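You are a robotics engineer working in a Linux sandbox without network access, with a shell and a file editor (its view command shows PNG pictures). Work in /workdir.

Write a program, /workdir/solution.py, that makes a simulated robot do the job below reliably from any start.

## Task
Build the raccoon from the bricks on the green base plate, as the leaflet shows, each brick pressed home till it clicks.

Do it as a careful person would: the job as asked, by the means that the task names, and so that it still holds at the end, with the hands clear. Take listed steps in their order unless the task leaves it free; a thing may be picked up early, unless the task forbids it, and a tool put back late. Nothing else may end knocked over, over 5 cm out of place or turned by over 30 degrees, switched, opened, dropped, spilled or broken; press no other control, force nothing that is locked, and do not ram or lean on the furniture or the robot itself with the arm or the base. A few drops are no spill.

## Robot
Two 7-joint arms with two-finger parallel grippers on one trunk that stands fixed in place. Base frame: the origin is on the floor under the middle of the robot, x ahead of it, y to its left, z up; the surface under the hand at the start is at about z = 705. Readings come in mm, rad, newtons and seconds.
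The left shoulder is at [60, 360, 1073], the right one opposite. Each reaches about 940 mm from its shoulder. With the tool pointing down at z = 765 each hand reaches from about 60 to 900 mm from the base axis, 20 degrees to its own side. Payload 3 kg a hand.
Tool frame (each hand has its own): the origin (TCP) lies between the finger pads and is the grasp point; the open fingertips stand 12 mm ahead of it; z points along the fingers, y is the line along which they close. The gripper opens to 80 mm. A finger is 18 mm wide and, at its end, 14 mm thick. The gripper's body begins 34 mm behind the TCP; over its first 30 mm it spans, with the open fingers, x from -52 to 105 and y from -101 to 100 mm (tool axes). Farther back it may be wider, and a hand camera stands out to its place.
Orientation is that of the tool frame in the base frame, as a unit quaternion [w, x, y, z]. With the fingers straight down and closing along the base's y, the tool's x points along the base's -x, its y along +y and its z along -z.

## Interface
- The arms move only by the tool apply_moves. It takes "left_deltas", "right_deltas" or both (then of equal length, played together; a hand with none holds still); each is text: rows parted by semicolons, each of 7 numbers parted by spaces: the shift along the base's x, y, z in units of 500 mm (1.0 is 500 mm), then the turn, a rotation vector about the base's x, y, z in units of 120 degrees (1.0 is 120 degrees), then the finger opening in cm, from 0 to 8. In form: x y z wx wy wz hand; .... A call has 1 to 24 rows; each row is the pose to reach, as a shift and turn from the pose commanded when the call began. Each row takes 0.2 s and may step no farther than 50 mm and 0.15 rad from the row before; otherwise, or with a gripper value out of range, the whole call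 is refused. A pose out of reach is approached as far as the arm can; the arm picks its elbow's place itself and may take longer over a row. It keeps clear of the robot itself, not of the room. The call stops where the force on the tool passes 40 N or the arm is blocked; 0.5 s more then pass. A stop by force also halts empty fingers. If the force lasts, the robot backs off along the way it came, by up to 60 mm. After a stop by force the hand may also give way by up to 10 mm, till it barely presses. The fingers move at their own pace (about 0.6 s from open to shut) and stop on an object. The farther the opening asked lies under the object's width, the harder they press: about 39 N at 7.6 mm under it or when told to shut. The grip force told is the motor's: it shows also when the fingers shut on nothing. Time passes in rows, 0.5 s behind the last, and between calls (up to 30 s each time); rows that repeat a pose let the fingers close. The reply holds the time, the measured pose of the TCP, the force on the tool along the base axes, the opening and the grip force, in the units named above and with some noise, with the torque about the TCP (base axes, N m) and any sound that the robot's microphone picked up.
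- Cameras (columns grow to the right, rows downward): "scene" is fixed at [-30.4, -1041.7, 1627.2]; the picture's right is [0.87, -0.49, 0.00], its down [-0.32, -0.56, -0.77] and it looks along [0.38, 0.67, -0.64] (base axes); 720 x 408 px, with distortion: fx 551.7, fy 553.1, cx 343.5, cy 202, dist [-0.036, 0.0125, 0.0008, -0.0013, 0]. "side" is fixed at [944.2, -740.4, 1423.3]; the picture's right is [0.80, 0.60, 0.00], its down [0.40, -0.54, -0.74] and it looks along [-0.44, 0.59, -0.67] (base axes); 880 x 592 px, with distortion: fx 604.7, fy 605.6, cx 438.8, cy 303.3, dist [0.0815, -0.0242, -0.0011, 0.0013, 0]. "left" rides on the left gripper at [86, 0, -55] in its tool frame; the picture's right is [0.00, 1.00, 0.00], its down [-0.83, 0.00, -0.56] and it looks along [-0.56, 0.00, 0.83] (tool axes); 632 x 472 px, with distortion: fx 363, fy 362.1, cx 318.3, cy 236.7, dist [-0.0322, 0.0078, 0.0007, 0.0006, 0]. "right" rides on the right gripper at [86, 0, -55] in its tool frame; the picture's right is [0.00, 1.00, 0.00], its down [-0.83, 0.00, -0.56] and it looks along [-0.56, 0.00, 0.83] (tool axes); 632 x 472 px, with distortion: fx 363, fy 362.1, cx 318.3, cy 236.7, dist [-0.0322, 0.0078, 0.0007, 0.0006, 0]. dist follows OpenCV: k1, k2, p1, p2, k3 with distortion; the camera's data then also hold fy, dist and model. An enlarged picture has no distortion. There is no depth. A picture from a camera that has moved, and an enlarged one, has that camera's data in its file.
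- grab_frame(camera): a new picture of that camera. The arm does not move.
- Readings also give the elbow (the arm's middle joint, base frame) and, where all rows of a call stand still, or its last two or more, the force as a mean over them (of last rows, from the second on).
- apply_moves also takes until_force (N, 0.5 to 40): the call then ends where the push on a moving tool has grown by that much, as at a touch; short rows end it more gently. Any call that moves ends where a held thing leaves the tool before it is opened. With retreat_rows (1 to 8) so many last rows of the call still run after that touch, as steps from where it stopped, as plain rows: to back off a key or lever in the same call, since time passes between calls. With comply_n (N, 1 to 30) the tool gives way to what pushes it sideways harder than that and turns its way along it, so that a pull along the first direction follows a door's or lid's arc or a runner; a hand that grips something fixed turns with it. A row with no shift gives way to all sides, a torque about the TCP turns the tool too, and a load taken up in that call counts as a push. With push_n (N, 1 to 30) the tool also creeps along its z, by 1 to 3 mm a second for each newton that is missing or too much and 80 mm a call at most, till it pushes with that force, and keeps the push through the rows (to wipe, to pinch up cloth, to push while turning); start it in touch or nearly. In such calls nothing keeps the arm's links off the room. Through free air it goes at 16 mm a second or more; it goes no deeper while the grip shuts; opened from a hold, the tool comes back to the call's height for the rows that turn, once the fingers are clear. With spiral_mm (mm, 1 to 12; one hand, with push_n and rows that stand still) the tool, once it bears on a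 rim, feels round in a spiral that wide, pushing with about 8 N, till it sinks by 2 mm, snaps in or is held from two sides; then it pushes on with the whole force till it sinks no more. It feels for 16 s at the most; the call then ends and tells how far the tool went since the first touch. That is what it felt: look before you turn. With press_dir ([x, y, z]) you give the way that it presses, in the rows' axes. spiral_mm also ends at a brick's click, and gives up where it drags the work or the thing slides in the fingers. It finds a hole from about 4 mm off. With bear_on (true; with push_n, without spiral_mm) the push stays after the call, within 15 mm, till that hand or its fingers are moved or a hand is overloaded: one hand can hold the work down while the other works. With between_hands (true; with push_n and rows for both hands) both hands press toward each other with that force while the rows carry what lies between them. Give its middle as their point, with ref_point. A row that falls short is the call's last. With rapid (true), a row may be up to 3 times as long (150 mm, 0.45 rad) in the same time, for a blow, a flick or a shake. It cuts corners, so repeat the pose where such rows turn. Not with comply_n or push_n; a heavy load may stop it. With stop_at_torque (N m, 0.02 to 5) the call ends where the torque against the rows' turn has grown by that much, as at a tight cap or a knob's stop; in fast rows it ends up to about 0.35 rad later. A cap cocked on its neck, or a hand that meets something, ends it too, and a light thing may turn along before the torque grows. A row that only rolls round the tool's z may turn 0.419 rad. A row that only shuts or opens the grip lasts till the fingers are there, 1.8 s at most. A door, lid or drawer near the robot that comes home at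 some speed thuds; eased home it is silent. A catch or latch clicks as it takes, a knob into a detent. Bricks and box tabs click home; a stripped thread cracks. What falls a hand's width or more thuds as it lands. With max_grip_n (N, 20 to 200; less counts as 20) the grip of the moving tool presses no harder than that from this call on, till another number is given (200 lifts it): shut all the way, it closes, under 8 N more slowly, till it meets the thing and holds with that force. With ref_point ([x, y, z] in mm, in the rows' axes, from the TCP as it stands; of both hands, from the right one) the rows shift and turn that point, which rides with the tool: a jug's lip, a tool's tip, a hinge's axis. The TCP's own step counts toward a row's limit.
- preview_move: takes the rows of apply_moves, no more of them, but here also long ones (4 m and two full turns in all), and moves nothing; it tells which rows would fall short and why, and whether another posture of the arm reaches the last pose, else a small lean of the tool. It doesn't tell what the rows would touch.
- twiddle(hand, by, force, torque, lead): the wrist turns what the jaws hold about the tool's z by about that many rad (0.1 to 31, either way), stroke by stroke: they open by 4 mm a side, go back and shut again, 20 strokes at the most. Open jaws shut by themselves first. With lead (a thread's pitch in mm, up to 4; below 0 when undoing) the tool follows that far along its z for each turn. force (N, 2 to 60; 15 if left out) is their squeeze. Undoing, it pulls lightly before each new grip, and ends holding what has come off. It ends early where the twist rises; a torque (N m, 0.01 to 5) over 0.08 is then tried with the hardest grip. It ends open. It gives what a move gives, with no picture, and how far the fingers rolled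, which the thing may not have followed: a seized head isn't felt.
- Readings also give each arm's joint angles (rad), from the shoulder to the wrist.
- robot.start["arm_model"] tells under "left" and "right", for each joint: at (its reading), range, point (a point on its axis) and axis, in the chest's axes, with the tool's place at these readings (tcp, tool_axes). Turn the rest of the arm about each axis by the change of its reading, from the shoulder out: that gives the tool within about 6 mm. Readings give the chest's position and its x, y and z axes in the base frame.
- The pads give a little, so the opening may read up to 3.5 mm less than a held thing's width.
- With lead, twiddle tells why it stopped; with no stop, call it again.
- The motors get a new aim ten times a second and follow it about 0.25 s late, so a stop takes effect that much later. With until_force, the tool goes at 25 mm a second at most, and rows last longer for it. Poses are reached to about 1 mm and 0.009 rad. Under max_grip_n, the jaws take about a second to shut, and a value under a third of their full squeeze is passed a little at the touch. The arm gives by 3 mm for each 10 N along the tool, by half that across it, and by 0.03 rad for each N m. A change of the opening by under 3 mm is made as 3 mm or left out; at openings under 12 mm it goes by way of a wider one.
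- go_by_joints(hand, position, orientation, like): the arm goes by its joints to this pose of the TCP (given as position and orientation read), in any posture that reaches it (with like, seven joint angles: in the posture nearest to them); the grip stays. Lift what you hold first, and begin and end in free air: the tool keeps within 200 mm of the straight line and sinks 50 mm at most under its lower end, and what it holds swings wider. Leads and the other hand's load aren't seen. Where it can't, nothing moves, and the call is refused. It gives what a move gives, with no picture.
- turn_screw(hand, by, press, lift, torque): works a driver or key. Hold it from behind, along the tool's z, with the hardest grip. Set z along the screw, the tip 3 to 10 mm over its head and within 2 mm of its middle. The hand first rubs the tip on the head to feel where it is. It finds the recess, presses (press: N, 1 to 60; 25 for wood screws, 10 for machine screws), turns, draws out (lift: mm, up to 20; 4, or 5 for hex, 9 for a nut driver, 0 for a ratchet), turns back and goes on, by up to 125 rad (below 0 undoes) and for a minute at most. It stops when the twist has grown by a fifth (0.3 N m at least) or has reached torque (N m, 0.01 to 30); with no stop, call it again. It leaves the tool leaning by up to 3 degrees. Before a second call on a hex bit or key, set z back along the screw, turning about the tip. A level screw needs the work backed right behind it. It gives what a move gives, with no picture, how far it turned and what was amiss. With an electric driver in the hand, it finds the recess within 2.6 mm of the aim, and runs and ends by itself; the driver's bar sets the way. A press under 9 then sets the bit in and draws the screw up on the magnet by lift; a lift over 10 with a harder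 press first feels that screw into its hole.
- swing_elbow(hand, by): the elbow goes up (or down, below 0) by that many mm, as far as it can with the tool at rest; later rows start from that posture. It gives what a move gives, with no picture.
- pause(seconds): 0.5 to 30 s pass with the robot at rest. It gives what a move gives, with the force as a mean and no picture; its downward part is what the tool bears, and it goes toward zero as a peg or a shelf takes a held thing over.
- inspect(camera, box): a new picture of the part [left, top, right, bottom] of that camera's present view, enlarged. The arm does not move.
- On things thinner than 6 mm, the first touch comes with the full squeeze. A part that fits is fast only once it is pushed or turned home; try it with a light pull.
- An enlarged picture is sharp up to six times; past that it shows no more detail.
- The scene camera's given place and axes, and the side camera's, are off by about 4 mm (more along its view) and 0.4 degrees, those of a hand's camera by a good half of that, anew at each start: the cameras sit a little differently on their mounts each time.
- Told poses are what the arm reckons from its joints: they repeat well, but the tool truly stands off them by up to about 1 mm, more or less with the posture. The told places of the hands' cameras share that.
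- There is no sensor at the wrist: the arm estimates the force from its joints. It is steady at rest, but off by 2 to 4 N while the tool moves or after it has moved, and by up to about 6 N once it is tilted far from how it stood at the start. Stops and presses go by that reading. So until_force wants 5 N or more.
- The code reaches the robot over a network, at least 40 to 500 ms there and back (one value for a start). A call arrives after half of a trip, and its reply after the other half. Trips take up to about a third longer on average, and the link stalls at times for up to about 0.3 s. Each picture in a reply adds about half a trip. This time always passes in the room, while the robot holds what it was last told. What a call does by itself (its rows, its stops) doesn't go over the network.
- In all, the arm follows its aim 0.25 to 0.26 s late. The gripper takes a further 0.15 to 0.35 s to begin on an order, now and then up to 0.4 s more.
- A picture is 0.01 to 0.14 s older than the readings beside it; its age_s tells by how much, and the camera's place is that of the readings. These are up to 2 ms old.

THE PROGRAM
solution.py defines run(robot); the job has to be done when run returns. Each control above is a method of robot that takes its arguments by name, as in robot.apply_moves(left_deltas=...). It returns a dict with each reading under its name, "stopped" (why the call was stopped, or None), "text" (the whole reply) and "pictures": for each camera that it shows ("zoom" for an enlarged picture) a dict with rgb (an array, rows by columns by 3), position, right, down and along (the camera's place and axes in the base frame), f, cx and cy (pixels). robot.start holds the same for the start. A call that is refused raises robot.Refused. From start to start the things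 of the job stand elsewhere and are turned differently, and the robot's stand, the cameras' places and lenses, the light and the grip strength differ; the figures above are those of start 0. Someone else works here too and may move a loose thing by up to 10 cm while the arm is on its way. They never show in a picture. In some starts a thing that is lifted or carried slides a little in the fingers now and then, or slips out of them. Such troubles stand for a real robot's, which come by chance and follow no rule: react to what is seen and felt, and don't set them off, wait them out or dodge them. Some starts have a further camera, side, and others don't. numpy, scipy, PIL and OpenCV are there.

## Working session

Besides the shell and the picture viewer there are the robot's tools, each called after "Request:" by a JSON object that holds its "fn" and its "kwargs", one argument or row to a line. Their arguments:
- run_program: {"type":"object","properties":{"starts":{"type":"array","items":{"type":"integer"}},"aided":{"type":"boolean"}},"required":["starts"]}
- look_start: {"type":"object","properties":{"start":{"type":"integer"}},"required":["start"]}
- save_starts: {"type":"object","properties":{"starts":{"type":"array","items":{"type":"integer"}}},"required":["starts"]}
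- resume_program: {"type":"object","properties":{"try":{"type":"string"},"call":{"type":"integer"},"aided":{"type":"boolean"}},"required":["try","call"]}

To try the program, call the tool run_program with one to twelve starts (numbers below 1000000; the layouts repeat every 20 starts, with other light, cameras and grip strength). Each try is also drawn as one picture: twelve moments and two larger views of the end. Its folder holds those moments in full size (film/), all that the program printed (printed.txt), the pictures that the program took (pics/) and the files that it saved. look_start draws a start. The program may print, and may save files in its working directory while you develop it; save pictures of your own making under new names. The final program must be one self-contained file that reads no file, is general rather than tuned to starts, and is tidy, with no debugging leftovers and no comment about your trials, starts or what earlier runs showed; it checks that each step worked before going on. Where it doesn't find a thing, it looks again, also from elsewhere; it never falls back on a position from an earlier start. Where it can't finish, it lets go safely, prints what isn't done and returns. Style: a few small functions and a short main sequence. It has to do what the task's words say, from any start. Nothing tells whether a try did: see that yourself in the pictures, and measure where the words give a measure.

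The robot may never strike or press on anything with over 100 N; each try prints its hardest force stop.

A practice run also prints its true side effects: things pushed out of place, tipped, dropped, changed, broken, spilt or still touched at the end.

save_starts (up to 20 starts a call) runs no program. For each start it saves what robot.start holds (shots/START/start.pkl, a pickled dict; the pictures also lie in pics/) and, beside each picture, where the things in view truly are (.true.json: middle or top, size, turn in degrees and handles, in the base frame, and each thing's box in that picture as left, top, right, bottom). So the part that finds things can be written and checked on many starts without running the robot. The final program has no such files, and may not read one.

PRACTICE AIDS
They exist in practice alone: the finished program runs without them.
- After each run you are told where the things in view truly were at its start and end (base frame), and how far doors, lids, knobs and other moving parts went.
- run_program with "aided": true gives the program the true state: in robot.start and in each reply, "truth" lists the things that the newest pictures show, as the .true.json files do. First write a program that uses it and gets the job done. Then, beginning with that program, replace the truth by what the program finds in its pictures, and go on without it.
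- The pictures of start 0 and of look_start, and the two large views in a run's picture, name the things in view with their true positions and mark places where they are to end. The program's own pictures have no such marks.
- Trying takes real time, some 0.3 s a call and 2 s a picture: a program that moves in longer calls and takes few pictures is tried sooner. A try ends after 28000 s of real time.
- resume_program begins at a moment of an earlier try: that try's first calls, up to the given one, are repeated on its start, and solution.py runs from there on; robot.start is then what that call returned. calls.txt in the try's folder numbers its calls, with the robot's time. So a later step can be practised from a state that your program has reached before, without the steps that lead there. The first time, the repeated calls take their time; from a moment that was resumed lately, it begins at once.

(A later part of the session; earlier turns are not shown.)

```bash
cd /workdir && grep -E 'move #(404|309|285|258|275)' runs/017_start{11,7,12,5}/log.txt | cut -c1-700; echo; grep -E 'plan' runs/017_start11/log.txt | tail -3; grep -B3 -A1 'move #309' runs/017_start7/log.txt | cut -c1-150; echo; sed -n '/#18[0-9]\]/,/#300\]/p' runs/017_start12/log.txt | cut -c1-150; python3 - <<'E'
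import pickle,numpy as np
np.set_printoptions(precision=3,suppress=True)
d=pickle.load(open('/workdir/shots/0/start.pkl','rb'))
for k,v in d['arm_model']['right'].items(): print(k,np.array(v))
E
```

```text
runs/017_start11/log.txt:[426.7 #404]   move #404 left goal [420.   329.84 994.18] miss [   0.   -110.64  -17.58    0.11   -0.34   -4.24] F [ 1.3 -1.1 -0.7] op 42.0 {} ['the left forearm leant on something, up to 84 N', 'stops so far: 1', 'stopped in row 11 (left hand): the arm was blocked (forearm on something outside); the commanded pose is now the measured one']
runs/017_start7/log.txt:[339.8 #309]   move #309 left goal [420.   643.64 994.89] miss [ -0.3  -23.94  -4.29  -0.    -0.    -2.75] F [ 0.7 -0.5 -0.5] op 41.8 {} ['stops so far: 1, the hardest at 40 N', 'stopped in row 20 (left hand): the force on the tool passed its limit at 40 N (the readings are from after the stop); the commanded pose is now the measured one']
runs/017_start12/log.txt:[352.6 #285]   move #285 left goal [353.41 343.89 780.94] miss [-0.17  0.59 29.96 -0.03  0.25  0.02] F [-0.7 -2.1  0.2] op 41.7 {} ['left hand out of reach, approached as far as the arm can: row 11 (row 11: joint 4 at its end (1 is at the shoulder); short by 30.0 mm and 0.0 rad)']
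runs/017_start5/log.txt:[301.7 #258]   move #258 right goal [ 337.3  -630.53  725.36] miss [ 1.05 -0.88  5.75 -0.02 -0.18 -0.13] F [0.  3.3 2.3] op 42.0 {'until_force': 12} ['stops so far: 1, the hardest at 40 N', 'stopped in row 1 (right hand): the force on the tool passed its limit at 40 N (the readings are from after the stop); the commanded pose is now the measured one']
runs/017_start5/log.txt:[326.1 #275]   move #275 right goal [ 338.22 -470.28  732.9 ] miss [ 0.64 -0.5   5.88  0.06  0.35 -0.21] F [-0.6  2.8 -2.1] op 30.7 {'until_force': 6} ['stops so far: 1, the hardest at 40 N', "stopped in row 1 (right hand): the force on the tool changed by as much as was asked; the commanded pose now lies on the row's line, as far along as the tool got"]

[339.6 #325] plan 2x4 left cost 0.3 [ 0.   0.  20.5] 42.0 wrist [-23.91  81.82] refused 0
[367.7 #353] plan slope right cost 0.2 [ 3.   0.  20.5] 42.0 wrist [-38.89  78.96] refused 0
[399.9 #381] plan slope left cost 0.3 [ 3.   0.  20.5] 42.0 wrist [-9.32 80.67] refused 0
[332.1 #304]     press F [-1.5  2.  19.9] click op 30.8
[332.1 #304]   SEATED white 2x4 True F [-1.5  2.  19.9] held [ -0.12   0.71 -20.04] flip 1.0
[334.8 #308]   VERIFY q 0.93 [ 0.04  0.05 -0.06  0.2  -0.03 -0.04] clicks 10
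[339.8 #309]   move #309 left goal [420.   643.64 994.89] miss [ -0.3  -23.94  -4.29  -0.    -0.    -2.75] F [ 0.7 -0.5 -0.5] op 41.8 {} ['stops so fa
[339.8 #310] plan 2x6 right cost 0.2 [ 0.   0.  20.5] 42.0 wrist [-24.76   4.51] refused 0

[233.2 #185]     touch F [-1.4 -1.4  9.7] None
[234.1 #186]     press F [-0.9  1.  12.3] None op 30.7
[235.0 #187]     press F [-2.1 -0.2 11.4] None op 30.7
[235.8 #188]     press F [-1.5  0.5 13.8] None op 30.7
[235.8 #190]   PROBE grey slope (0, 0) [-0.17  0.02 -0.09  0.16  0.18  0.17] F [-1.5  0.5 13.8] held [  2.53  -0.92 -20.66]
[237.5 #191]     press F [-0.4 -1.3 18.7] None op 30.7
[238.4 #192]     press F [-0.9 -2.  21.9] None op 30.7
[239.3 #193]     press F [-1.4 -2.4 24.5] click op 30.7
[239.3 #193]   SEATED grey slope True F [-1.4 -2.4 24.5] held [  2.53  -0.92 -20.66] flip -1.0
[241.5 #195]   move #195 right goal [349.8  36.4 771.4] miss [ 0.31  0.27 -0.01  0.05 -0.1  -0.  ] F [-0.7 -2.7  3.9] op 41.7 {} ['heard: pop']
[242.6 #197]   VERIFY q 0.67 [-0.15  0.05  0.24  0.13  1.06 -0.14] clicks 5
[247.7 #199] plan 2x2 left cost 0.0 [ 0.   0.  20.5] 42.0 wrist [39.01 38.71] refused 0
[249.9 #201]   hover q 0.90 [-0.57  1.09 -0.01  0.01  0.06  0.2 ] z 710.8
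[265.1 #213]     touch F [-2.3  0.7 10.1] None
[266.0 #214]     press F [-0.1  0.5 10. ] None op 30.7
[266.8 #215]     press F [ 0.1 -0.7 10.2] click op 30.7
[266.8 #215]   SEATED white 2x2 True F [ 0.1 -0.7 10.2] held [  1.6   -1.3  -20.34] flip 1.0
[270.1 #219]   VERIFY q 0.90 [-0.76  0.05  0.73  0.23  0.17  0.24] clicks 6
[273.7 #221] plan slope right cost 2.7 [ 3.   0.  20.5] 42.0 wrist [ -15.89 -147.27] refused 0
[275.9 #223]   hover q 0.89 [ 0.78 -0.76  0.02  0.02  0.02  0.08] z 712.0
[290.7 #235]     touch F [-2.8 -1.5 12.2] None
[291.6 #236]     press F [-0.8  0.9 11.7] None op 30.7
[292.5 #237]     press F [-0.5 -0.6 12. ] None op 30.7
[293.4 #238]     press F [-0.9 -2.7 12.9] click op 30.7
[293.4 #238]   SEATED grey slope True F [-0.9 -2.7 12.9] held [  2.98   0.73 -20.57] flip -1.0
[296.8 #242]   VERIFY q 0.86 [ 0.78 -0.1   1.35 -0.15  1.2   0.09] clicks 7
[296.8 #243] plan slope right cost 0.1 [ 3.   0.  20.5] 42.0 wrist [-50.83  37.44] refused 0
[300.3 #245]   hover q 0.93 [ 0.08 -1.    0.7   0.02  0.03  0.08] z 711.6
[316.6 #257]     touch F [-3.4 -2.7 12.9] None
[317.5 #258]     press F [-0.5 -0.3 12. ] None op 30.7
[318.3 #259]     press F [-3.   0.1 14.6] click op 30.7
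[318.3 #259]   SEATED black slope True F [-3.   0.1 14.6] held [  2.28  -0.71 -19.6 ] flip -1.0
[321.4 #263]   VERIFY q 0.72 [-0.37  0.16  0.38  0.28  1.67  0.12] clicks 8
[326.2 #265] plan 2x4 left cost 0.0 [ 0.   0.  20.5] 42.0 wrist [-43.87  38.68] refused 0
[330.0 #267]   hover q 0.92 [1.28 0.27 0.18 0.01 0.17 0.13] z 711.0
[345.1 #279]     touch F [-0.9  1.8 13. ] click
[345.1 #279]   SEATED white 2x4 True F [-0.9  1.8 13. ] held [ -0.79  -0.89 -20.92] flip 1.0
[348.2 #283] plate q 0.70 stray 0.000 filled 0.94 [374.4   -0.08 705.2    0.     0.    -0.96]
[348.2 #283]   VERIFY q 0.90 [-0.1   0.15  2.89 -0.05  0.15 -0.05] clicks 9
[348.2 #284] plan 2x6 left cost 0.2 [ 0.   0.  20.5] 42.0 wrist [-44.    38.87] refused 0
[352.6 #285]   move #285 left goal [353.41 343.89 780.94] miss [-0.17  0.59 29.96 -0.03  0.25  0.02] F [-0.7 -2.1  0.2] op 41.7 {} ['left hand out of 
[352.6 #286]   hover q 0.81 [0.99 0.06 1.28 0.01 0.11 0.22] z 711.7
[369.7 #298]     touch F [-1.4 -0.1 19.4] None
[369.7 #300]   PROBE black 2x6 (0, 0) [0.27 0.13 5.25 0.17 0.05 0.17] F [-1.4 -0.1 19.4] held [ -0.47  -0.69 -21.53]
at [ 0.231 -0.122  0.099  2.318  0.015  0.942  0.32 ]
range [[-2.862  2.862]
 [-1.728  1.728]
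 [-2.862  2.862]
 [ 0.105  3.037]
 [-2.862  2.862]
 [-0.576  3.124]
 [-3.648  2.077]]
point [[  60.  -360.     0. ]
 [  60.  -360.     0. ]
 [  22.6 -368.8  313.7]
 [ 100.1 -342.2  323.6]
 [ 440.9 -227.8  165.5]
 [ 440.9 -227.8  165.5]
 [ 524.8 -200.    58.8]]
axis [[ 0.     0.     1.   ]
 [-0.229  0.973  0.   ]
 [-0.118 -0.028  0.993]
 [-0.323  0.946 -0.012]
 [ 0.769  0.255 -0.586]
 [-0.315  0.949 -0.   ]
 [ 0.003  0.001 -1.   ]]
slides [False False False False False False False]
tcp [ 525.1 -199.9  -41.2]
tool_axes [[-1.    -0.001 -0.003]
 [-0.001  1.     0.001]
 [ 0.003  0.001 -1.   ]]
```

View /workdir/runs/017_start11/film.png

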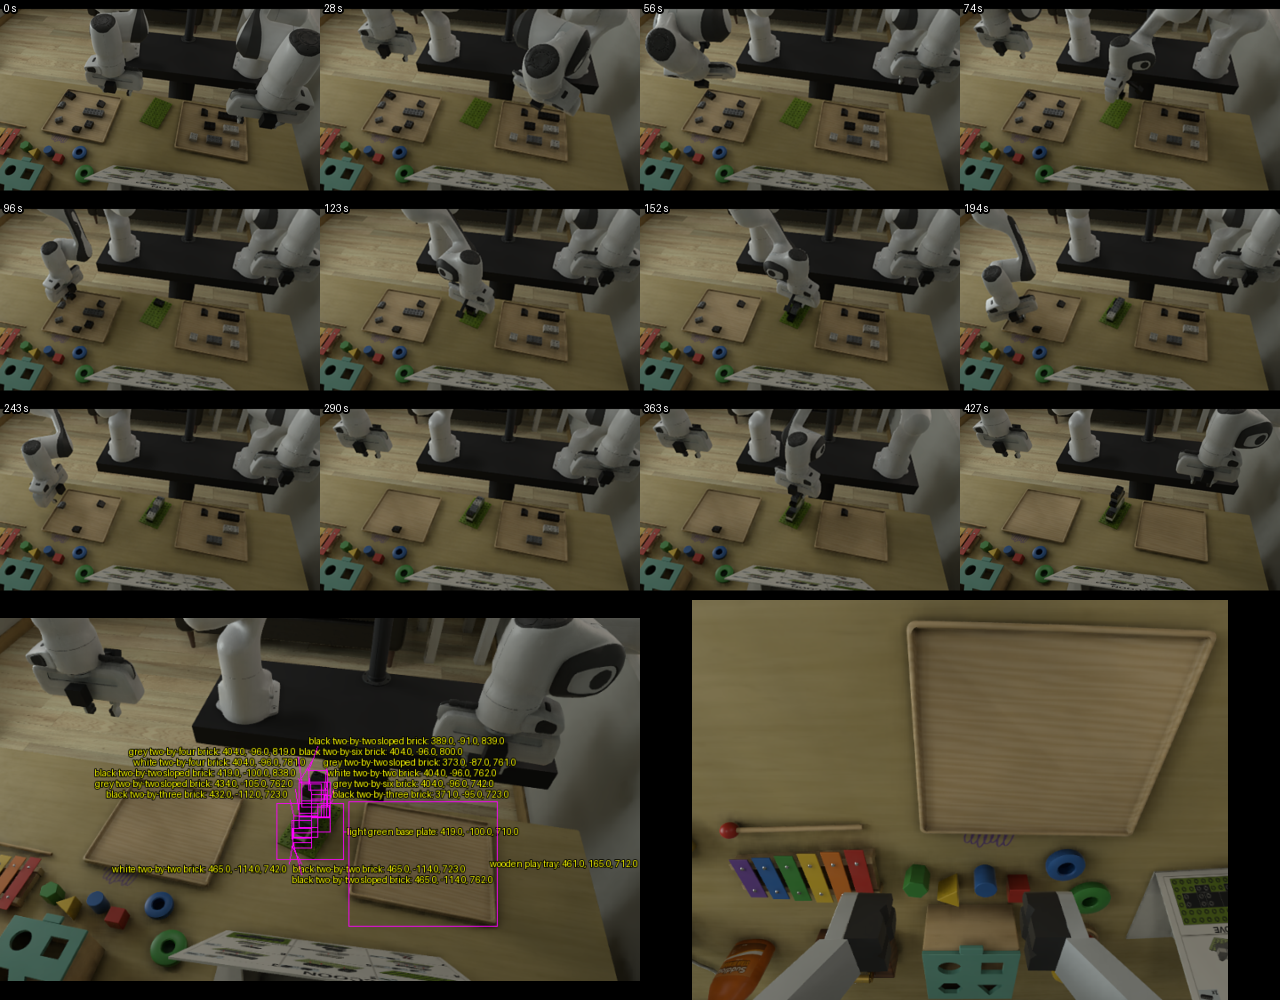

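```bash
cd /workdir && wc -l src/*.py dev/debug.py && cat src/00*.py src/10*.py
```

```text
  111 src/10_shapes.py
  148 src/20_vision.py
   73 src/25_recognise.py
  123 src/30_hand.py
  182 src/40_site.py
  249 src/50_build.py
   91 dev/debug.py
  977 total
"""Builds the brick raccoon on the green base plate with both arms. Lengths are in mm, angles in rad."""
from collections import namedtuple
from itertools import product

import cv2
import numpy as np
from numpy.linalg import inv, norm
from scipy.optimize import least_squares
from scipy.spatial.transform import Rotation

# ---------------------------------------------------------------- poses (4 x 4 matrices)

X, Y, Z = np.eye(3)


def shift(offset):
    pose = np.eye(4)
    pose[:3, 3] = offset
    return pose


def turn(rotvec):
    pose = np.eye(4)
    pose[:3, :3] = cv2.Rodrigues(np.asarray(rotvec, float))[0]
    return pose


def from_six(six):
    return shift(six[:3]) @ turn(six[3:])


def to_six(pose):
    return np.r_[pose[:3, 3], Rotation.from_matrix(pose[:3, :3]).as_rotvec()]


def apply(pose, points):
    return np.asarray(points) @ pose[:3, :3].T + pose[:3, 3]


def heading(pose):
    return np.arctan2(pose[1, 0], pose[0, 0])


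def wrap(angle):
    return (angle + np.pi) % (2 * np.pi) - np.pi


def unit(vectors):
    return vectors / np.maximum(norm(vectors, axis=-1, keepdims=True), 1e-9)


# ---------------------------------------------------------------- shapes

PITCH, HEIGHT, PLATE_HEIGHT = 16.0, 19.2, 6.4
STUD_HEIGHT, STUD_RADIUS, HOLE_RADIUS, BEVEL, FOOT_BEVEL = 4.25, 4.6, 2.88, 0.1, 0.5
BODY, HOLE, RIM = range(3)
Edges = namedtuple("Edges", "points tangents outward lengths groups")


class Shape:
    """A convex profile in x and z drawn out along y, with hollow studs on top."""

    def __init__(self, profile, width, studs=()):
        ring = np.array([[x, 0, z] for x, z in profile], float)
        normals = unit(np.cross(np.roll(ring, -1, 0) - ring, -Y))
        self.normals = np.vstack([normals, Y, -Y])
        self.limits = np.r_[(normals * ring).sum(1), width / 2, width / 2]
        front, back = ring - Y * width / 2, ring + Y * width / 2
        self.corners = np.vstack([front, back])
        self.size = np.ptp(self.corners, axis=0)
        self.studs = np.array([[x, y, self.size[2]] for x, y in studs]).reshape(-1, 3)
        rows = []
        for a, b in [*zip(front, np.roll(front, 1, 0)), *zip(back, np.roll(back, 1, 0)), *zip(front, back)]:
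            count = max(1, round(norm(b - a) / 3))
            outward = self.normals[abs(self.normals @ (a + b) / 2 - self.limits) < 1e-6].sum(0)
            start = a - outward * [BEVEL, BEVEL, 0] + Z * FOOT_BEVEL * (outward[2] < 0)
            rows += [(start + (b - a) * (i + 0.5) / count, unit(b - a), outward, 3.0, BODY) for i in range(count)]
        for stud, angle in product(self.studs + Z * STUD_HEIGHT, np.arange(12) * np.pi / 6):
            radial = X * np.cos(angle) + Y * np.sin(angle)
            rows.append((stud + radial * HOLE_RADIUS, np.cross(Z, radial), radial, 1.6, HOLE))
            rows.append((stud + radial * STUD_RADIUS, np.cross(Z, radial), radial, 1.6, RIM))
        self.edges = Edges(*map(np.array, zip(*rows)))

    def hides(self, eye, points):
        """Tells for each point whether the shape stands between it and the eye."""
        rays = points - eye + 1e-9
        ends = 1 - 0.3 / norm(rays, axis=1)
        slope = rays @ self.normals.T
        cut = (self.limits - 0.05 - self.normals @ eye) / slope
        enter, leave = np.where(slope < 0, cut, 0).max(1), np.where(slope > 0, cut, 9).min(1)
        hidden = enter < np.minimum(leave, ends)
        slab = np.sort((self.size[2] + np.array([0, STUD_HEIGHT - 0.4]) - eye[2]) / rays[:, 2:], axis=1)
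        slab[:, 1] = np.minimum(slab[:, 1], ends)
        studs, flat = (self.studs - eye)[:, :2], rays[:, :2]
        along, square = flat @ studs.T, (flat ** 2).sum(1, keepdims=True)
        nearest = np.clip(along / square, slab[:, :1], slab[:, 1:])
        miss = nearest ** 2 * square - 2 * nearest * along + (studs ** 2).sum(1)
        return hidden | ((miss < STUD_RADIUS ** 2).any(1) & (slab[:, 0] < slab[:, 1]))


def block(columns, rows=2, height=HEIGHT):
    half = columns * PITCH / 2 - 0.15
    studs = product(*[(np.arange(n) - (n - 1) / 2) * PITCH for n in (columns, rows)])
    return Shape([(-half, 0), (half, 0), (half, height), (-half, height)], rows * PITCH - 0.3, studs)


PLATE = block(10, 6, PLATE_HEIGHT)
SHAPES = {f"2x{n}": block(n) for n in (2, 3, 4, 6)}
SHAPES["slope"] = Shape([(-15.85, 0), (15.85, 0), (15.85, HEIGHT), (-0.3, HEIGHT), (-15.85, 6.7)], 31.7,
                        [(8, -8), (8, 8)])
cat: 'src/00*.py': No such file or directory
```

```bash
cd /workdir && cat src/20*.py src/25*.py
```

```text
# ---------------------------------------------------------------- fitting shapes to pictures

SWELL = 0.05, 0.15, 0.15  # how much larger or smaller bodies, holes and rims may look
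TONES = np.float32([[1 / 3, 1 / 3, 1 / 3], [0.5, 0.5, -1], [-1, 1, 0]]).T  # from RGB to lightness, warmth, green


class View:
    """An undistorted picture with its camera."""

    def __init__(self, picture, mount_error=np.eye(4)):
        self.told = shift(picture["position"])
        self.told[:3, :3] = np.column_stack([picture[axis] for axis in ("right", "down", "along")])
        self.pose = self.told @ mount_error
        self.eye = self.pose[:3, 3]
        self.f, self.centre = picture["f"], np.array([picture["cx"], picture["cy"]]) - 0.5
        self.rgb = np.asarray(picture["rgb"], np.float32)
        self.size = np.array(self.rgb.shape[1::-1])
        self.smooth = cv2.GaussianBlur(self.rgb, (0, 0), 0.9) + 15
        self.tones = np.log(self.smooth) @ TONES

    def project(self, points):
        local = apply(inv(self.pose), points)
        return local[..., :2] / np.maximum(local[..., 2:], 1) * self.f + self.centre

    def on_level(self, pixels, z):
        flat = (np.asarray(pixels) - self.centre) / self.f
        rays = flat @ self.pose[:3, :2].T + self.pose[:3, 2]
        return self.eye + rays * (z - self.eye[2]) / rays[..., 2:]

    def scale(self, point):
        """Pixels per mm at a point."""
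        return self.f / max((point - self.eye) @ self.pose[:3, 2], 30)

    def shows(self, points, margin=4):
        pixels = self.project(points)
        return ((pixels > margin) & (pixels < self.size - 1 - margin)).all(-1)


def moved(edges, pose):
    return edges._replace(points=apply(pose, edges.points), tangents=edges.tangents @ pose[:3, :3].T,
                          outward=edges.outward @ pose[:3, :3].T)


def visible_edges(view, parts, covers=()):
    """The edge points of parts, given as (shape, pose), that neither they nor the covers hide."""
    edges = Edges(*map(np.concatenate, zip(*[moved(shape.edges, pose) for shape, pose in parts])))
    keep = view.shows(edges.points)
    for shape, pose in [*parts, *covers]:
        keep[keep] = ~shape.hides(apply(inv(pose), view.eye), apply(inv(pose), edges.points[keep]))
    return Edges(*(field[keep] for field in edges))


def sample(image, pixels):
    flat = pixels.reshape(len(pixels), -1, 2).astype(np.float32)
    values = cv2.remap(image, flat, None, cv2.INTER_LINEAR, borderMode=cv2.BORDER_REPLICATE)
    return values.reshape(*pixels.shape[:-1], -1)


def match_edges(view, edges, spread):
    """Seeks the picture's edge across each edge point. Gives the directions, offsets (px) and qualities."""
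    pixels = view.project(edges.points)
    along = view.project(edges.points + edges.tangents * edges.lengths[:, None]) - pixels
    across = unit(along[:, ::-1] * [1, -1])
    outward = view.project(edges.points + edges.outward) - pixels
    brighter = np.sign((outward * across).sum(1)) * (edges.groups == HOLE)
    steps = np.arange(-int(2.5 * spread) - 3, int(2.5 * spread) + 4)
    grid = (pixels[:, None, None] + steps[:, None, None] * across[:, None, None]
            + np.linspace(-0.45, 0.45, 7)[:, None] * along[:, None, None])
    profile = sample(view.smooth, grid).mean(2)
    slope = (profile[:, 2:] - profile[:, :-2]) / 2
    strength = norm(slope @ TONES, axis=2) * (slope.sum(2) * brighter[:, None] >= 0)
    contrast = norm(slope / profile[:, 1:-1] @ TONES, axis=2)[:, 1:-1]
    before, here, after = strength[:, :-2], strength[:, 1:-1], strength[:, 2:]
    offsets = steps[2:-2] + np.clip((after - before) / np.maximum(4 * here - 2 * before - 2 * after, 1e-6), -1, 1)
    quality = (here >= before) * (here > after) * contrast ** 2 / (contrast ** 2 + 0.015 ** 2)
    quality *= np.exp(-0.5 * (offsets / spread) ** 2)
    best = np.arange(len(pixels)), (quality * np.sqrt(contrast)).argmax(1)
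    return across, offsets[best], quality[best]


def align(view, parts, frame, freedom, covers=(), reach=1.0):
    """Moves the parts together onto the picture's edges.

    freedom tells how far they may plausibly shift along and turn about the frame's axes. Blur and light make
    bodies, holes and rims look a little larger or smaller; that is fitted too, so that it does not pass for depth.
    Gives the motion, the share of their edges that was found, and the length of edge in view.
    """
    values, motion = np.zeros(9), np.eye(4)
    stiffness = np.diag(1 / np.square([*freedom, *SWELL]))
    scale = view.scale(frame[:3, 3])
    finest = max(0.9, 0.25 * scale)
    for i, spread in enumerate([*np.geomspace(max(reach * scale, finest), finest, 7), finest, finest, finest]):
        if i in (0, 5):
            seen = visible_edges(view, [(shape, motion @ pose) for shape, pose in parts], covers)
            undo = inv(motion)
            if len(seen.points) < 12:
                return motion, 0.0, 0.0
        edges = moved(seen._replace(points=seen.points + seen.outward * values[6 + seen.groups, None]), motion @ undo)
        across, offsets, quality = match_edges(view, edges, spread)
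        local = apply(inv(view.pose), edges.points)
        pull = np.c_[across, -(across * local[:, :2]).sum(1) / local[:, 2]] * view.f / local[:, 2:] @ view.pose[:3, :3].T
        swell = np.eye(3)[edges.groups] * (pull * edges.outward).sum(1, keepdims=True)
        pull = pull @ frame[:3, :3]
        jacobian = np.c_[pull, np.cross(apply(inv(frame), edges.points) - values[:3], pull), swell]
        weighted = jacobian.T * quality / spread ** 2
        values += np.linalg.solve(weighted @ jacobian + stiffness, weighted @ offsets - stiffness @ values)
        motion = frame @ from_six(values[:6]) @ inv(frame)
    CHECK("align", values)
    return motion, np.average(quality, weights=edges.lengths), edges.lengths.sum()


def edge_maps(view, factor):
    """How clear an edge lies near each pixel of the shrunk picture, for eight directions."""
    small = cv2.resize(view.tones, None, fx=factor, fy=factor, interpolation=cv2.INTER_AREA)
    dx, dy = (cv2.Sobel(small, cv2.CV_32F, *order) / 8 for order in ((1, 0), (0, 1)))
    total = (dx ** 2 + dy ** 2).sum(2)
    clear = total / (total + 0.02 ** 2 + 0.5 * cv2.blur(total, (7, 7)))
    shares = [((dx * np.cos(a) + dy * np.sin(a)) ** 2).sum(2) / (total + 1e-9) for a in np.arange(8) * np.pi / 8]
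    return np.array([cv2.dilate(np.float32(clear * share ** 3), np.ones((2, 2))) for share in shares])


def slide(view, guesses, reach, covers=()):
    """Slides each guess, a list of parts, level to where its edges suit the picture best.

    Gives a score and the shift for each.
    """
    scale = view.scale(guesses[0][0][1][:3, 3])
    factor = min(1, 1.5 / scale)
    pad = int(reach * scale * factor) + 1
    maps = np.pad(edge_maps(view, factor), ((0, 0), (pad, pad + 2), (pad, pad + 2)))
    windows = np.lib.stride_tricks.sliding_window_view(maps, (2 * pad + 1,) * 2, axis=(1, 2))
    results = []
    for parts in guesses:
        edges = visible_edges(view, parts, covers)
        if len(edges.points) < 12:
            results.append((-np.inf, np.eye(4)))
            continue
        pixels = view.project(edges.points)
        along = view.project(edges.points + edges.tangents) - pixels
        direction = np.round(np.arctan2(along[:, 0], -along[:, 1]) * 8 / np.pi).astype(int) % 8
        columns, rows = np.round((pixels + 0.5) * factor).astype(int).T
        scores = np.tensordot(np.float32(edges.lengths), windows[direction, rows, columns], 1)
        step = (np.array(np.unravel_index(scores.argmax(), scores.shape))[::-1] - pad) / factor
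        middle = edges.points.mean(0)
        results.append((scores.max() - 0.3 * edges.lengths.sum(),
                        shift(view.on_level(view.project(middle) + step, middle[2]) - middle)))
    return results

Fit = namedtuple("Fit", "score index pose quality")


def locate(view, guesses, reach, freedom, covers=(), tries=3):
    """Finds which guess, given as (parts, pose), the picture shows, and its exact pose.

    The freedom counts about upright axes that turn with the guess.
    """
    placed = [[(shape, pose @ place) for shape, place in parts] for parts, pose in guesses]
    slid = slide(view, placed, reach, covers)
    fits = []
    for i in np.argsort([-score for score, _ in slid])[:tries]:
        step = slid[i][1]
        pose = step @ guesses[i][1]
        frame = shift(pose[:3, 3]) @ turn(Z * heading(pose))
        motion, quality, length = align(view, [(s, step @ p) for s, p in placed[i]], frame, freedom, covers)
        fits.append(Fit((quality - 0.55) * length if length else -np.inf, i, motion @ pose, quality))
    return max(fits, key=lambda fit: fit.score)


# ---------------------------------------------------------------- telling things apart

Brick = namedtuple("Brick", "kind pose shade")
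SHADES = {"black": -0.6, "grey": 0.0, "white": 0.38}
GOOD_FIT = 0.6


def colour_masks(view):
    """The colourless and the light green pixels, judged against the wood that fills most of the picture."""
    _, warm, green = cv2.split(cv2.GaussianBlur(view.tones, (0, 0), 1))
    woody = warm - 1.5 * green
    wood = (woody > 0.3) & (green < 0.02)
    level, tint = (np.median(woody[wood]), np.median(green[wood])) if wood.mean() > 0.03 else (0.55, -0.1)
    lime = (green > tint + 0.18) & (green < tint + 0.45) & (warm > level - 0.3)
    return (woody < level - 0.27) & (woody > level - 0.85) & ~lime, lime


def outline_mask(view, parts, grow=0):
    mask = np.zeros(view.size[::-1], np.uint8)
    for shape, pose in parts:
        corners = np.clip(view.project(apply(pose, shape.corners)), -20000, 20000)
        cv2.fillConvexPoly(mask, cv2.convexHull(np.int32(np.round(corners))), 1)
    return cv2.distanceTransform(1 - mask, cv2.DIST_L2, 3) <= grow


def shade(view, shape, pose):
    """How light a brick's stud rims, which catch little glare, are against the wood around it."""
    scale = view.scale(pose[:3, 3])
    near, far = (outline_mask(view, [(shape, pose)], grow * scale) for grow in (3, 14))
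    around = far & ~near
    wood = around & ~colour_masks(view)[0]
    angles = np.arange(24) * np.pi / 12
    ring = np.c_[np.cos(angles), np.sin(angles), 0 * angles] * (STUD_RADIUS + HOLE_RADIUS) / 2
    rims = (shape.studs[:, None] + ring + Z * STUD_HEIGHT).reshape(-1, 3)
    light = view.tones[..., 0]
    return (np.median(sample(light, view.project(apply(pose, rims))[None]))
            - np.median(light[wood if wood.any() else around]))


def recognise(view, spot, covers=()):
    """The upright brick that covers a spot, or None."""
    guesses, kinds = [], []
    for kind, shape in SHAPES.items():
        spare = round(shape.size[0] / PITCH) - 2
        span = {"2x2": np.pi / 2, "slope": 2 * np.pi}.get(kind, np.pi)
        for angle, along in product(np.arange(0, span, np.pi / (18 + 5 * spare)), np.arange(spare + 1) - spare / 2):
            guesses.append(([(shape, np.eye(4))], shift(spot) @ turn(Z * angle) @ shift(X * along * PITCH)))
            kinds.append(kind)
    fit = locate(view, guesses, 10, [5, 5, 3, 0.003, 0.003, 0.2], covers, tries=14)
    kind = kinds[fit.index]
    DEBUG("recognise", kind, "q %.2f" % fit.quality, fit.pose[:3, 3], "spot", spot)
    SNAP("recognise", view, [(SHAPES[kind], fit.pose)], covers)
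    return Brick(kind, fit.pose, shade(view, SHAPES[kind], fit.pose)) if fit.quality > GOOD_FIT else None
```

```bash
cd /workdir && cat src/30*.py src/40*.py
```

```text
# ---------------------------------------------------------------- the hands

DOWN = turn(Y * np.pi)
FINGER = Shape([(-10.5, -12.5), (10.5, -12.5), (10.5, 50), (-10.5, 50)], 27)


class Hand:
    """One arm. Its poses are upright when the fingers point down; the camera then sits toward their -x."""

    def __init__(self, robot, name, sounds):
        self.robot, self.name, self.side, self.sounds = robot, name, 1 if name == "left" else -1, sounds
        self.shoulder = np.add(robot.start["chest position"], robot.start["arm_model"][name]["point"][0])
        self.read(robot.start)
        self.aim, self.grip = self.pose, self.opening
        self.lens = View(robot.start["pictures"][name])
        self.camera, self.mount_error = inv(self.pose) @ self.lens.pose, np.eye(4)
        self.load = []  # the brick that it holds, as (shape, pose before the camera)

    def read(self, reply):
        attitude = Rotation.from_quat(np.roll(reply[f"{self.name}_orientation"], -1)).as_rotvec()
        self.pose = shift(reply[f"{self.name}_position"]) @ turn(attitude) @ DOWN
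        self.opening, self.force = reply[f"{self.name}_opening"], np.array(reply[f"{self.name}_ft_force"])
        self.stopped = reply.get("stopped")

    def call(self, control, **arguments):
        reply = getattr(self.robot, control)(**arguments)
        self.sounds.append(str(reply.get("heard")))
        return reply

    def clicks(self):
        """How many bricks were heard to click home, less those that popped off again."""
        return sum(sound.count("click") - sound.count("pop") for sound in self.sounds)

    def bearing(self, point):
        return np.arctan2(*(point - self.shoulder)[1::-1])

    def wrist(self, pose):
        """How far the wrist is turned from the middle of its range."""
        return wrap(heading(pose) - self.bearing(pose[:3, 3]) + self.side * np.pi / 4)

    def path(self, waypoints, stride, swing):
        """Poses along straight lines, turning the way round that the wrist allows."""
        knots, poses = [], []
        for pose in [self.aim, *waypoints]:
            yaw = self.bearing(pose[:3, 3]) + self.wrist(pose) - self.side * np.pi / 4
            knots.append(np.r_[pose[:3, 3], yaw, to_six(turn(-Z * yaw) @ pose)[3:]])
        for a, b in zip(knots, knots[1:]):
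            count = 1 + int(max(norm((b - a)[:3]) / stride, (abs(b[3] - a[3]) + norm((b - a)[4:])) / swing))
            poses += [shift(k[:3]) @ turn(Z * k[3]) @ turn(k[4:]) for k in np.linspace(a, b, count + 1)[1:]]
        return poses

    def rows(self, poses):
        rows, last = [], np.zeros(3)
        for pose in poses:
            short = to_six(pose @ inv(self.aim))[3:]
            last = min(short, short - 2 * np.pi * unit(short), key=lambda rotvec: norm(rotvec - last))
            rows.append([*(pose - self.aim)[:3, 3] / 500, *last / np.radians(120), self.grip / 10])
        return {f"{self.name}_deltas": ";".join(" ".join(f"{value:.6f}" for value in row) for row in rows)}

    def can_reach(self, *waypoints):
        try:
            return "fall short" not in self.call("preview_move", **self.rows(self.path(waypoints, 500, 1.5)))["text"]
        except self.robot.Refused:
            return False

    def move(self, *waypoints, grip=None, stride=45, pressing=False, **options):
        """Moves through the waypoints and tells whether it arrived."""
        self.grip = min(80, self.grip if grip is None else grip)
        poses = self.path(waypoints or [self.aim], stride, 0.14)
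        for i in range(0, len(poses), 22):
            part = poses[i:i + 22]
            self.read(self.call("apply_moves", **self.rows(part), **options))
            miss = to_six(inv(part[-1]) @ self.pose)
            arrived = not self.stopped and norm(miss[:3]) < 2 and norm(miss[3:]) < 0.015
            if pressing and not self.stopped:
                self.aim = part[-1]
            else:
                self.aim = part[-1] @ from_six(0.4 * miss) if arrived else self.pose
            CHECK("move", self, part[-1], miss, arrived or pressing, options)
            if self.stopped or norm(miss[:3]) > 20:
                break
        return arrived

    def look(self, points=None):
        """A picture, enlarged to show these points."""
        size = self.lens.size
        low, high = 0 * size, size
        if points is not None:
            as_at_first = self.lens.pose @ inv(self.pose @ self.camera)
            pixels = np.clip(self.lens.project(apply(as_at_first, points)), 0, size)
            low, high = pixels.min(0), pixels.max(0)
        span = size * np.clip(((high - low) / size).max(), 0.15, 1)
        corner = np.clip((low + high - span) / 2, 0, size - span)
        reply = self.call("inspect", camera=self.name, box=[int(value) for value in (*corner, *corner + span)])
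        view = View(reply["pictures"]["zoom"], self.mount_error)
        self.camera = inv(self.pose) @ view.pose
        return view

    def facing(self, point, distance, yaw=0.0, lean=0.0, roll=0.0):
        """The pose from which the camera has a point before it. Yaw and roll count toward the other arm."""
        attitude = turn(Z * (self.bearing(point) - self.side * yaw)) @ turn(Y * lean + X * self.side * roll)
        return shift(point) @ attitude @ shift(-apply(self.camera, distance * unit(Z - 0.12 * Y)))

    def held(self):
        """The pose of the brick in the hand."""
        return self.camera @ self.load[0][1]

    def fingers(self):
        return [(FINGER, self.pose @ shift(Y * side * (self.opening / 2 + 13.5))) for side in (1, -1)]

    def covers(self):
        """What of the hand and its load may hide things from its camera."""
        return self.fingers() + [(shape, self.pose @ self.camera @ place) for shape, place in self.load]


def clearance(pose, opening, points):
    """How far the points stay from the fingers, the gripper and its camera on their way down to a pose."""
    x, y, z = apply(inv(pose), points).T
    gap = opening / 2
    boxes = [(-9, 9, gap, gap + 15.5, -12), (-10, 10, gap, gap + 19, 3), (-11, 11, gap, gap + 27, 14),
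             (-35, 35, -9, 102, 34), (-105, 53, -9, 35, 34)]
    return min(np.max([back - x, x - front, inner - abs(y), abs(y) - outer, bottom - z], 0).min(initial=99)
               for back, front, inner, outer, bottom in boxes)
# ---------------------------------------------------------------- the plate and the loose bricks

Step = namedtuple("Step", "colour kind pose")
TABLE_GUESS = 705.0

# The leaflet's bricks in its order: colour, kind, layer, place in studs from the plate's middle, turn in degrees.
RACCOON = [Step(colour, kind, shift([x * PITCH, y * PITCH, PLATE_HEIGHT + layer * HEIGHT]) @ turn(Z * np.radians(yaw)))
           for colour, kind, layer, x, y, yaw in [
               ("black", "2x3", 0, -3, -0.5, 90), ("black", "2x3", 0, 1, -0.5, 90), ("black", "2x2", 0, 3, 0, 0),
               ("grey", "2x6", 1, -1, 0, 0), ("white", "2x2", 1, 3, 0, 0),
               ("grey", "slope", 2, -3, 0, 0), ("white", "2x2", 2, -1, 0, 0),
               ("grey", "slope", 2, 1, 0, 180), ("black", "slope", 2, 3, 0, 0),
               ("white", "2x4", 3, -1, 0, 0),
               ("black", "2x6", 4, -1, 0, 0),
               ("grey", "2x4", 5, -1, 0, 0), ("black", "slope", 6, -2, 0, 180), ("black", "slope", 6, 0, 0, 0)]]


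class Setback(Exception):
    """A step that went wrong and may be tried again."""


class Site:
    """What is known of the table: the plate with what is built on it, and the loose bricks."""

    def __init__(self):
        self.pose, self.built, self.loose, self.todo = None, [(PLATE, np.eye(4))], [], list(RACCOON)
        self.spots = []  # where bricks have lain flat
        self.bumps = []  # where the fingers met something

    def table(self):
        return TABLE_GUESS if self.pose is None else self.pose[2, 3]

    def parts(self):
        return [] if self.pose is None else [(shape, self.pose @ place) for shape, place in self.built]

    def obstacles(self, near, but=None):
        """Points on what stands near a pose."""
        parts = self.parts() + [(SHAPES[brick.kind], brick.pose) for brick in self.loose if brick is not but]
        points = np.vstack([apply(pose, shape.edges.points) for shape, pose in parts] + self.bumps)
        return points[norm(points[:, :2] - near[:2, 3], axis=1) < 160]

    def safe_height(self):
        """The height at which a hand passes over everything with a brick."""
        return self.table() + max(100, self.built[-1][1][2, 3] + HEIGHT + 55)

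    def suitable(self, step):
        """The loose bricks that suit a step. Where all of a kind are known, their order of shade tells the colours."""
        same = sorted((brick for brick in self.loose if brick.kind == step.kind), key=lambda brick: brick.shade)
        colours = sorted((other.colour for other in self.todo if other.kind == step.kind), key=SHADES.get)
        if len(same) != len(colours):
            colours = [min(colours, key=lambda colour: abs(SHADES[colour] - brick.shade)) for brick in same]
        return [brick for brick, colour in zip(same, colours) if colour == step.colour]


def at_height(pose, z):
    return shift(Z * (z - pose[2, 3])) @ pose


def corners(parts, margin):
    points = np.vstack([apply(pose, shape.corners) for shape, pose in parts])
    return (points[:, None] + margin * np.vstack([np.eye(3), -np.eye(3)])).reshape(-1, 3)


def route(start, goal, height):
    """Waypoints that lead up, across at a height or above it, and down."""
    return [at_height(pose, max(height, pose[2, 3])) for pose in (start, goal)] + [goal]


def travel(hand, site, goal, grip=None):
    return hand.move(*route(hand.aim, goal, site.safe_height()), grip=grip)


def make_way(hand, site, *places):
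    """Takes a hand up and out to its own side, away from the plate and from these places."""
    inner = max(hand.side * pose[1, 3] for pose in (np.eye(4) if site.pose is None else site.pose, *places))
    goal = shift([420, hand.side * min(inner + 430, 700), site.table() + 290])
    if norm((goal - hand.pose)[:3, 3]) > 40:
        travel(hand, site, goal)


def overlook(hand, site, x, y, distance=430):
    """Brings the camera above a spot, looking down as steeply as the arm's reach allows."""
    for lean in (0.6, 0.3, 0, -0.3):
        goal = hand.facing(np.array([x, y, site.table()]), distance, hand.side * hand.bearing([x, y, 0]) / 2, lean)
        goal = at_height(goal, max(goal[2, 3], site.safe_height()))
        if hand.can_reach(*route(hand.aim, goal, site.safe_height())):
            break
    travel(hand, site, goal)


def plate_guesses(view, z):
    """Poses for light green patches of about the plate's size, with its long side running to the right."""
    lime = cv2.morphologyEx(np.uint8(colour_masks(view)[1]), cv2.MORPH_OPEN, np.ones((3, 3)))
    count, labels = cv2.connectedComponents(cv2.dilate(lime, np.ones((25, 25))))
    for label in range(1, count):
        points = view.on_level(np.argwhere((labels == label) & (lime > 0))[:, ::-1], z + PLATE_HEIGHT)
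        middle, sides, angle = cv2.minAreaRect(np.float32(points[:, :2]))
        if np.allclose(sorted(sides), PLATE.size[1::-1], rtol=0.25):
            yield shift([*middle, z]) @ turn(Z * (np.radians(angle + 90 * (sides[0] < sides[1])) % np.pi - np.pi))


def fit_plate(hand, site, guesses, reach):
    """Looks at the plate with what is built on it. Gives the picture and the fit, which is None if it is not there."""
    covers = hand.covers()
    view = hand.look(corners([(shape, guesses[0] @ place) for shape, place in site.built], reach + 6))
    fit = locate(view, [(site.built, guess) for guess in guesses], reach, [5, 5, 5, 0.02, 0.02, 0.05], covers)
    plate, *bricks = [(shape, fit.pose @ place) for shape, place in site.built]
    scale = view.scale(fit.pose[:3, 3])
    free = ~outline_mask(view, bricks + covers, 5 * scale)
    lime = colour_masks(view)[1] & free
    inside, near, far = (outline_mask(view, [plate], grow * scale) for grow in (0, 4, 16))
    stray = (lime & far & ~near).sum() / max(1, (free & far & ~near).sum())
    DEBUG("plate q %.2f stray %.3f filled %.2f" % (fit.quality, stray, (lime & inside).sum() / max(1, (free & inside).sum())), to_six(fit.pose)) if fit.quality < 0.7 or stray > 0.02 else 0
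    SNAP("plate", view, [plate] + bricks, covers)
    return view, fit if fit.quality > GOOD_FIT and stray < 0.08 else None


def find_plate(hand, site):
    """Searches the table for the plate, beginning where it was last seen."""
    spots = [(450, 0), (400, -150), (400, 150), (550, -250), (550, 250)]
    for x, y in spots if site.pose is None else [site.pose[:2, 3], *spots]:
        overlook(hand, site, x, y)
        for guess in plate_guesses(hand.look(), site.table()):
            overlook(hand, site, *guess[:2, 3], site.safe_height() - site.table() + 160)
            yaws = np.add.outer([0, np.pi] if len(site.built) > 1 else [0], [0, -0.06, 0.06]).ravel()
            _, fit = fit_plate(hand, site, [guess @ shift(Z * z) @ turn(Z * yaw) for z in (0, -7, 7) for yaw in yaws], 15)
            if fit:
                site.pose = fit.pose
                return
    raise Setback("the base plate was not found")


def calibrate(hand, site):
    """Finds how the hand's camera really sits, from the plate seen from four sides. Tells whether that worked."""
    seen = []
    for attitude in ((-1.2, 0, 0), (0, 0, -0.55), (0.5, -0.2, 0), (1.9, 0, 0)):
        travel(hand, site, hand.facing(site.pose[:3, 3], 190, *attitude))
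        view, fit = fit_plate(hand, site, [shift(Z * z) @ site.pose for z in (0, -4, 4, -8, 8, -12, 12)], 11)
        if fit:
            seen.append((view.told, inv(view.pose) @ fit.pose))

    def plate(values):
        return shift(site.pose[:3, 3] + values[6:9]) @ turn(Z * (heading(site.pose) + values[9]))

    def misses(values):
        error = from_six(values[:6])
        return np.concatenate([values[:6] / [3, 3, 5, 0.005, 0.005, 0.005]]
                              + [to_six(inv(plate(values)) @ told @ error @ local) / np.repeat([0.25, 0.002], 3)
                                 for told, local in seen])

    result = least_squares(misses, np.zeros(10), x_scale=[1, 1, 1, 0.01, 0.01, 0.01, 1, 1, 1, 0.01])
    DEBUG("calibrate", hand.name, len(seen), result.x, "worst %.1f" % abs(result.fun).max())
    if len(seen) < 4 or abs(result.fun).max() > 6:
        return False
    hand.mount_error, site.pose = from_six(result.x[:6]), plate(result.x)
    return True


def survey(hand, site, x, y):
    """Looks down on a part of the table and notes the bricks that lie there."""
    overlook(hand, site, x, y)
    wide = hand.look()
    scale = wide.scale(np.array([x, y, site.table()]))
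    hidden = outline_mask(wide, site.parts() + hand.covers(), 7 * scale)
    site.loose = [brick for brick in site.loose if not wide.shows(brick.pose[:3, 3], 40)
                  or hidden[tuple(np.int32(wide.project(brick.pose[:3, 3]))[::-1])]]
    plain = colour_masks(wide)[0] & ~hidden
    _, labels, stats, _ = cv2.connectedComponentsWithStats(np.uint8(plain))
    inside = (stats[:, :2] > 0).all(1) & (stats[:, :2] + stats[:, 2:4] < wide.size).all(1)
    depth = cv2.distanceTransform(np.uint8(plain & (inside & (stats[:, 4] < 9000 * scale ** 2))[labels]), cv2.DIST_L2, 3)
    SNAP("wide", wide, [], [], depth > 0)
    while depth.max() > 7 * scale:
        row, column = np.unravel_index(depth.argmax(), depth.shape)
        spot = wide.on_level([column, row], site.table() + 18) - 14 * Z
        patch = wide.on_level(np.argwhere(labels == labels[row, column])[:, ::-1], site.table() + 18)
        radius = min(norm(patch - spot, axis=1).max() + 15, 90)
        brick = recognise(hand.look(spot + radius * np.array([X, Y, -X, -Y])), spot, hand.covers())
        cv2.circle(depth, (int(column), int(row)), int(20 * scale), 0, -1)
        if brick:
            depth[outline_mask(wide, [(SHAPES[brick.kind], brick.pose)], 7 * scale)] = 0
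            site.loose = [other for other in site.loose if norm((other.pose - brick.pose)[:3, 3]) > 25] + [brick]
            CHECK("brick", brick)
```

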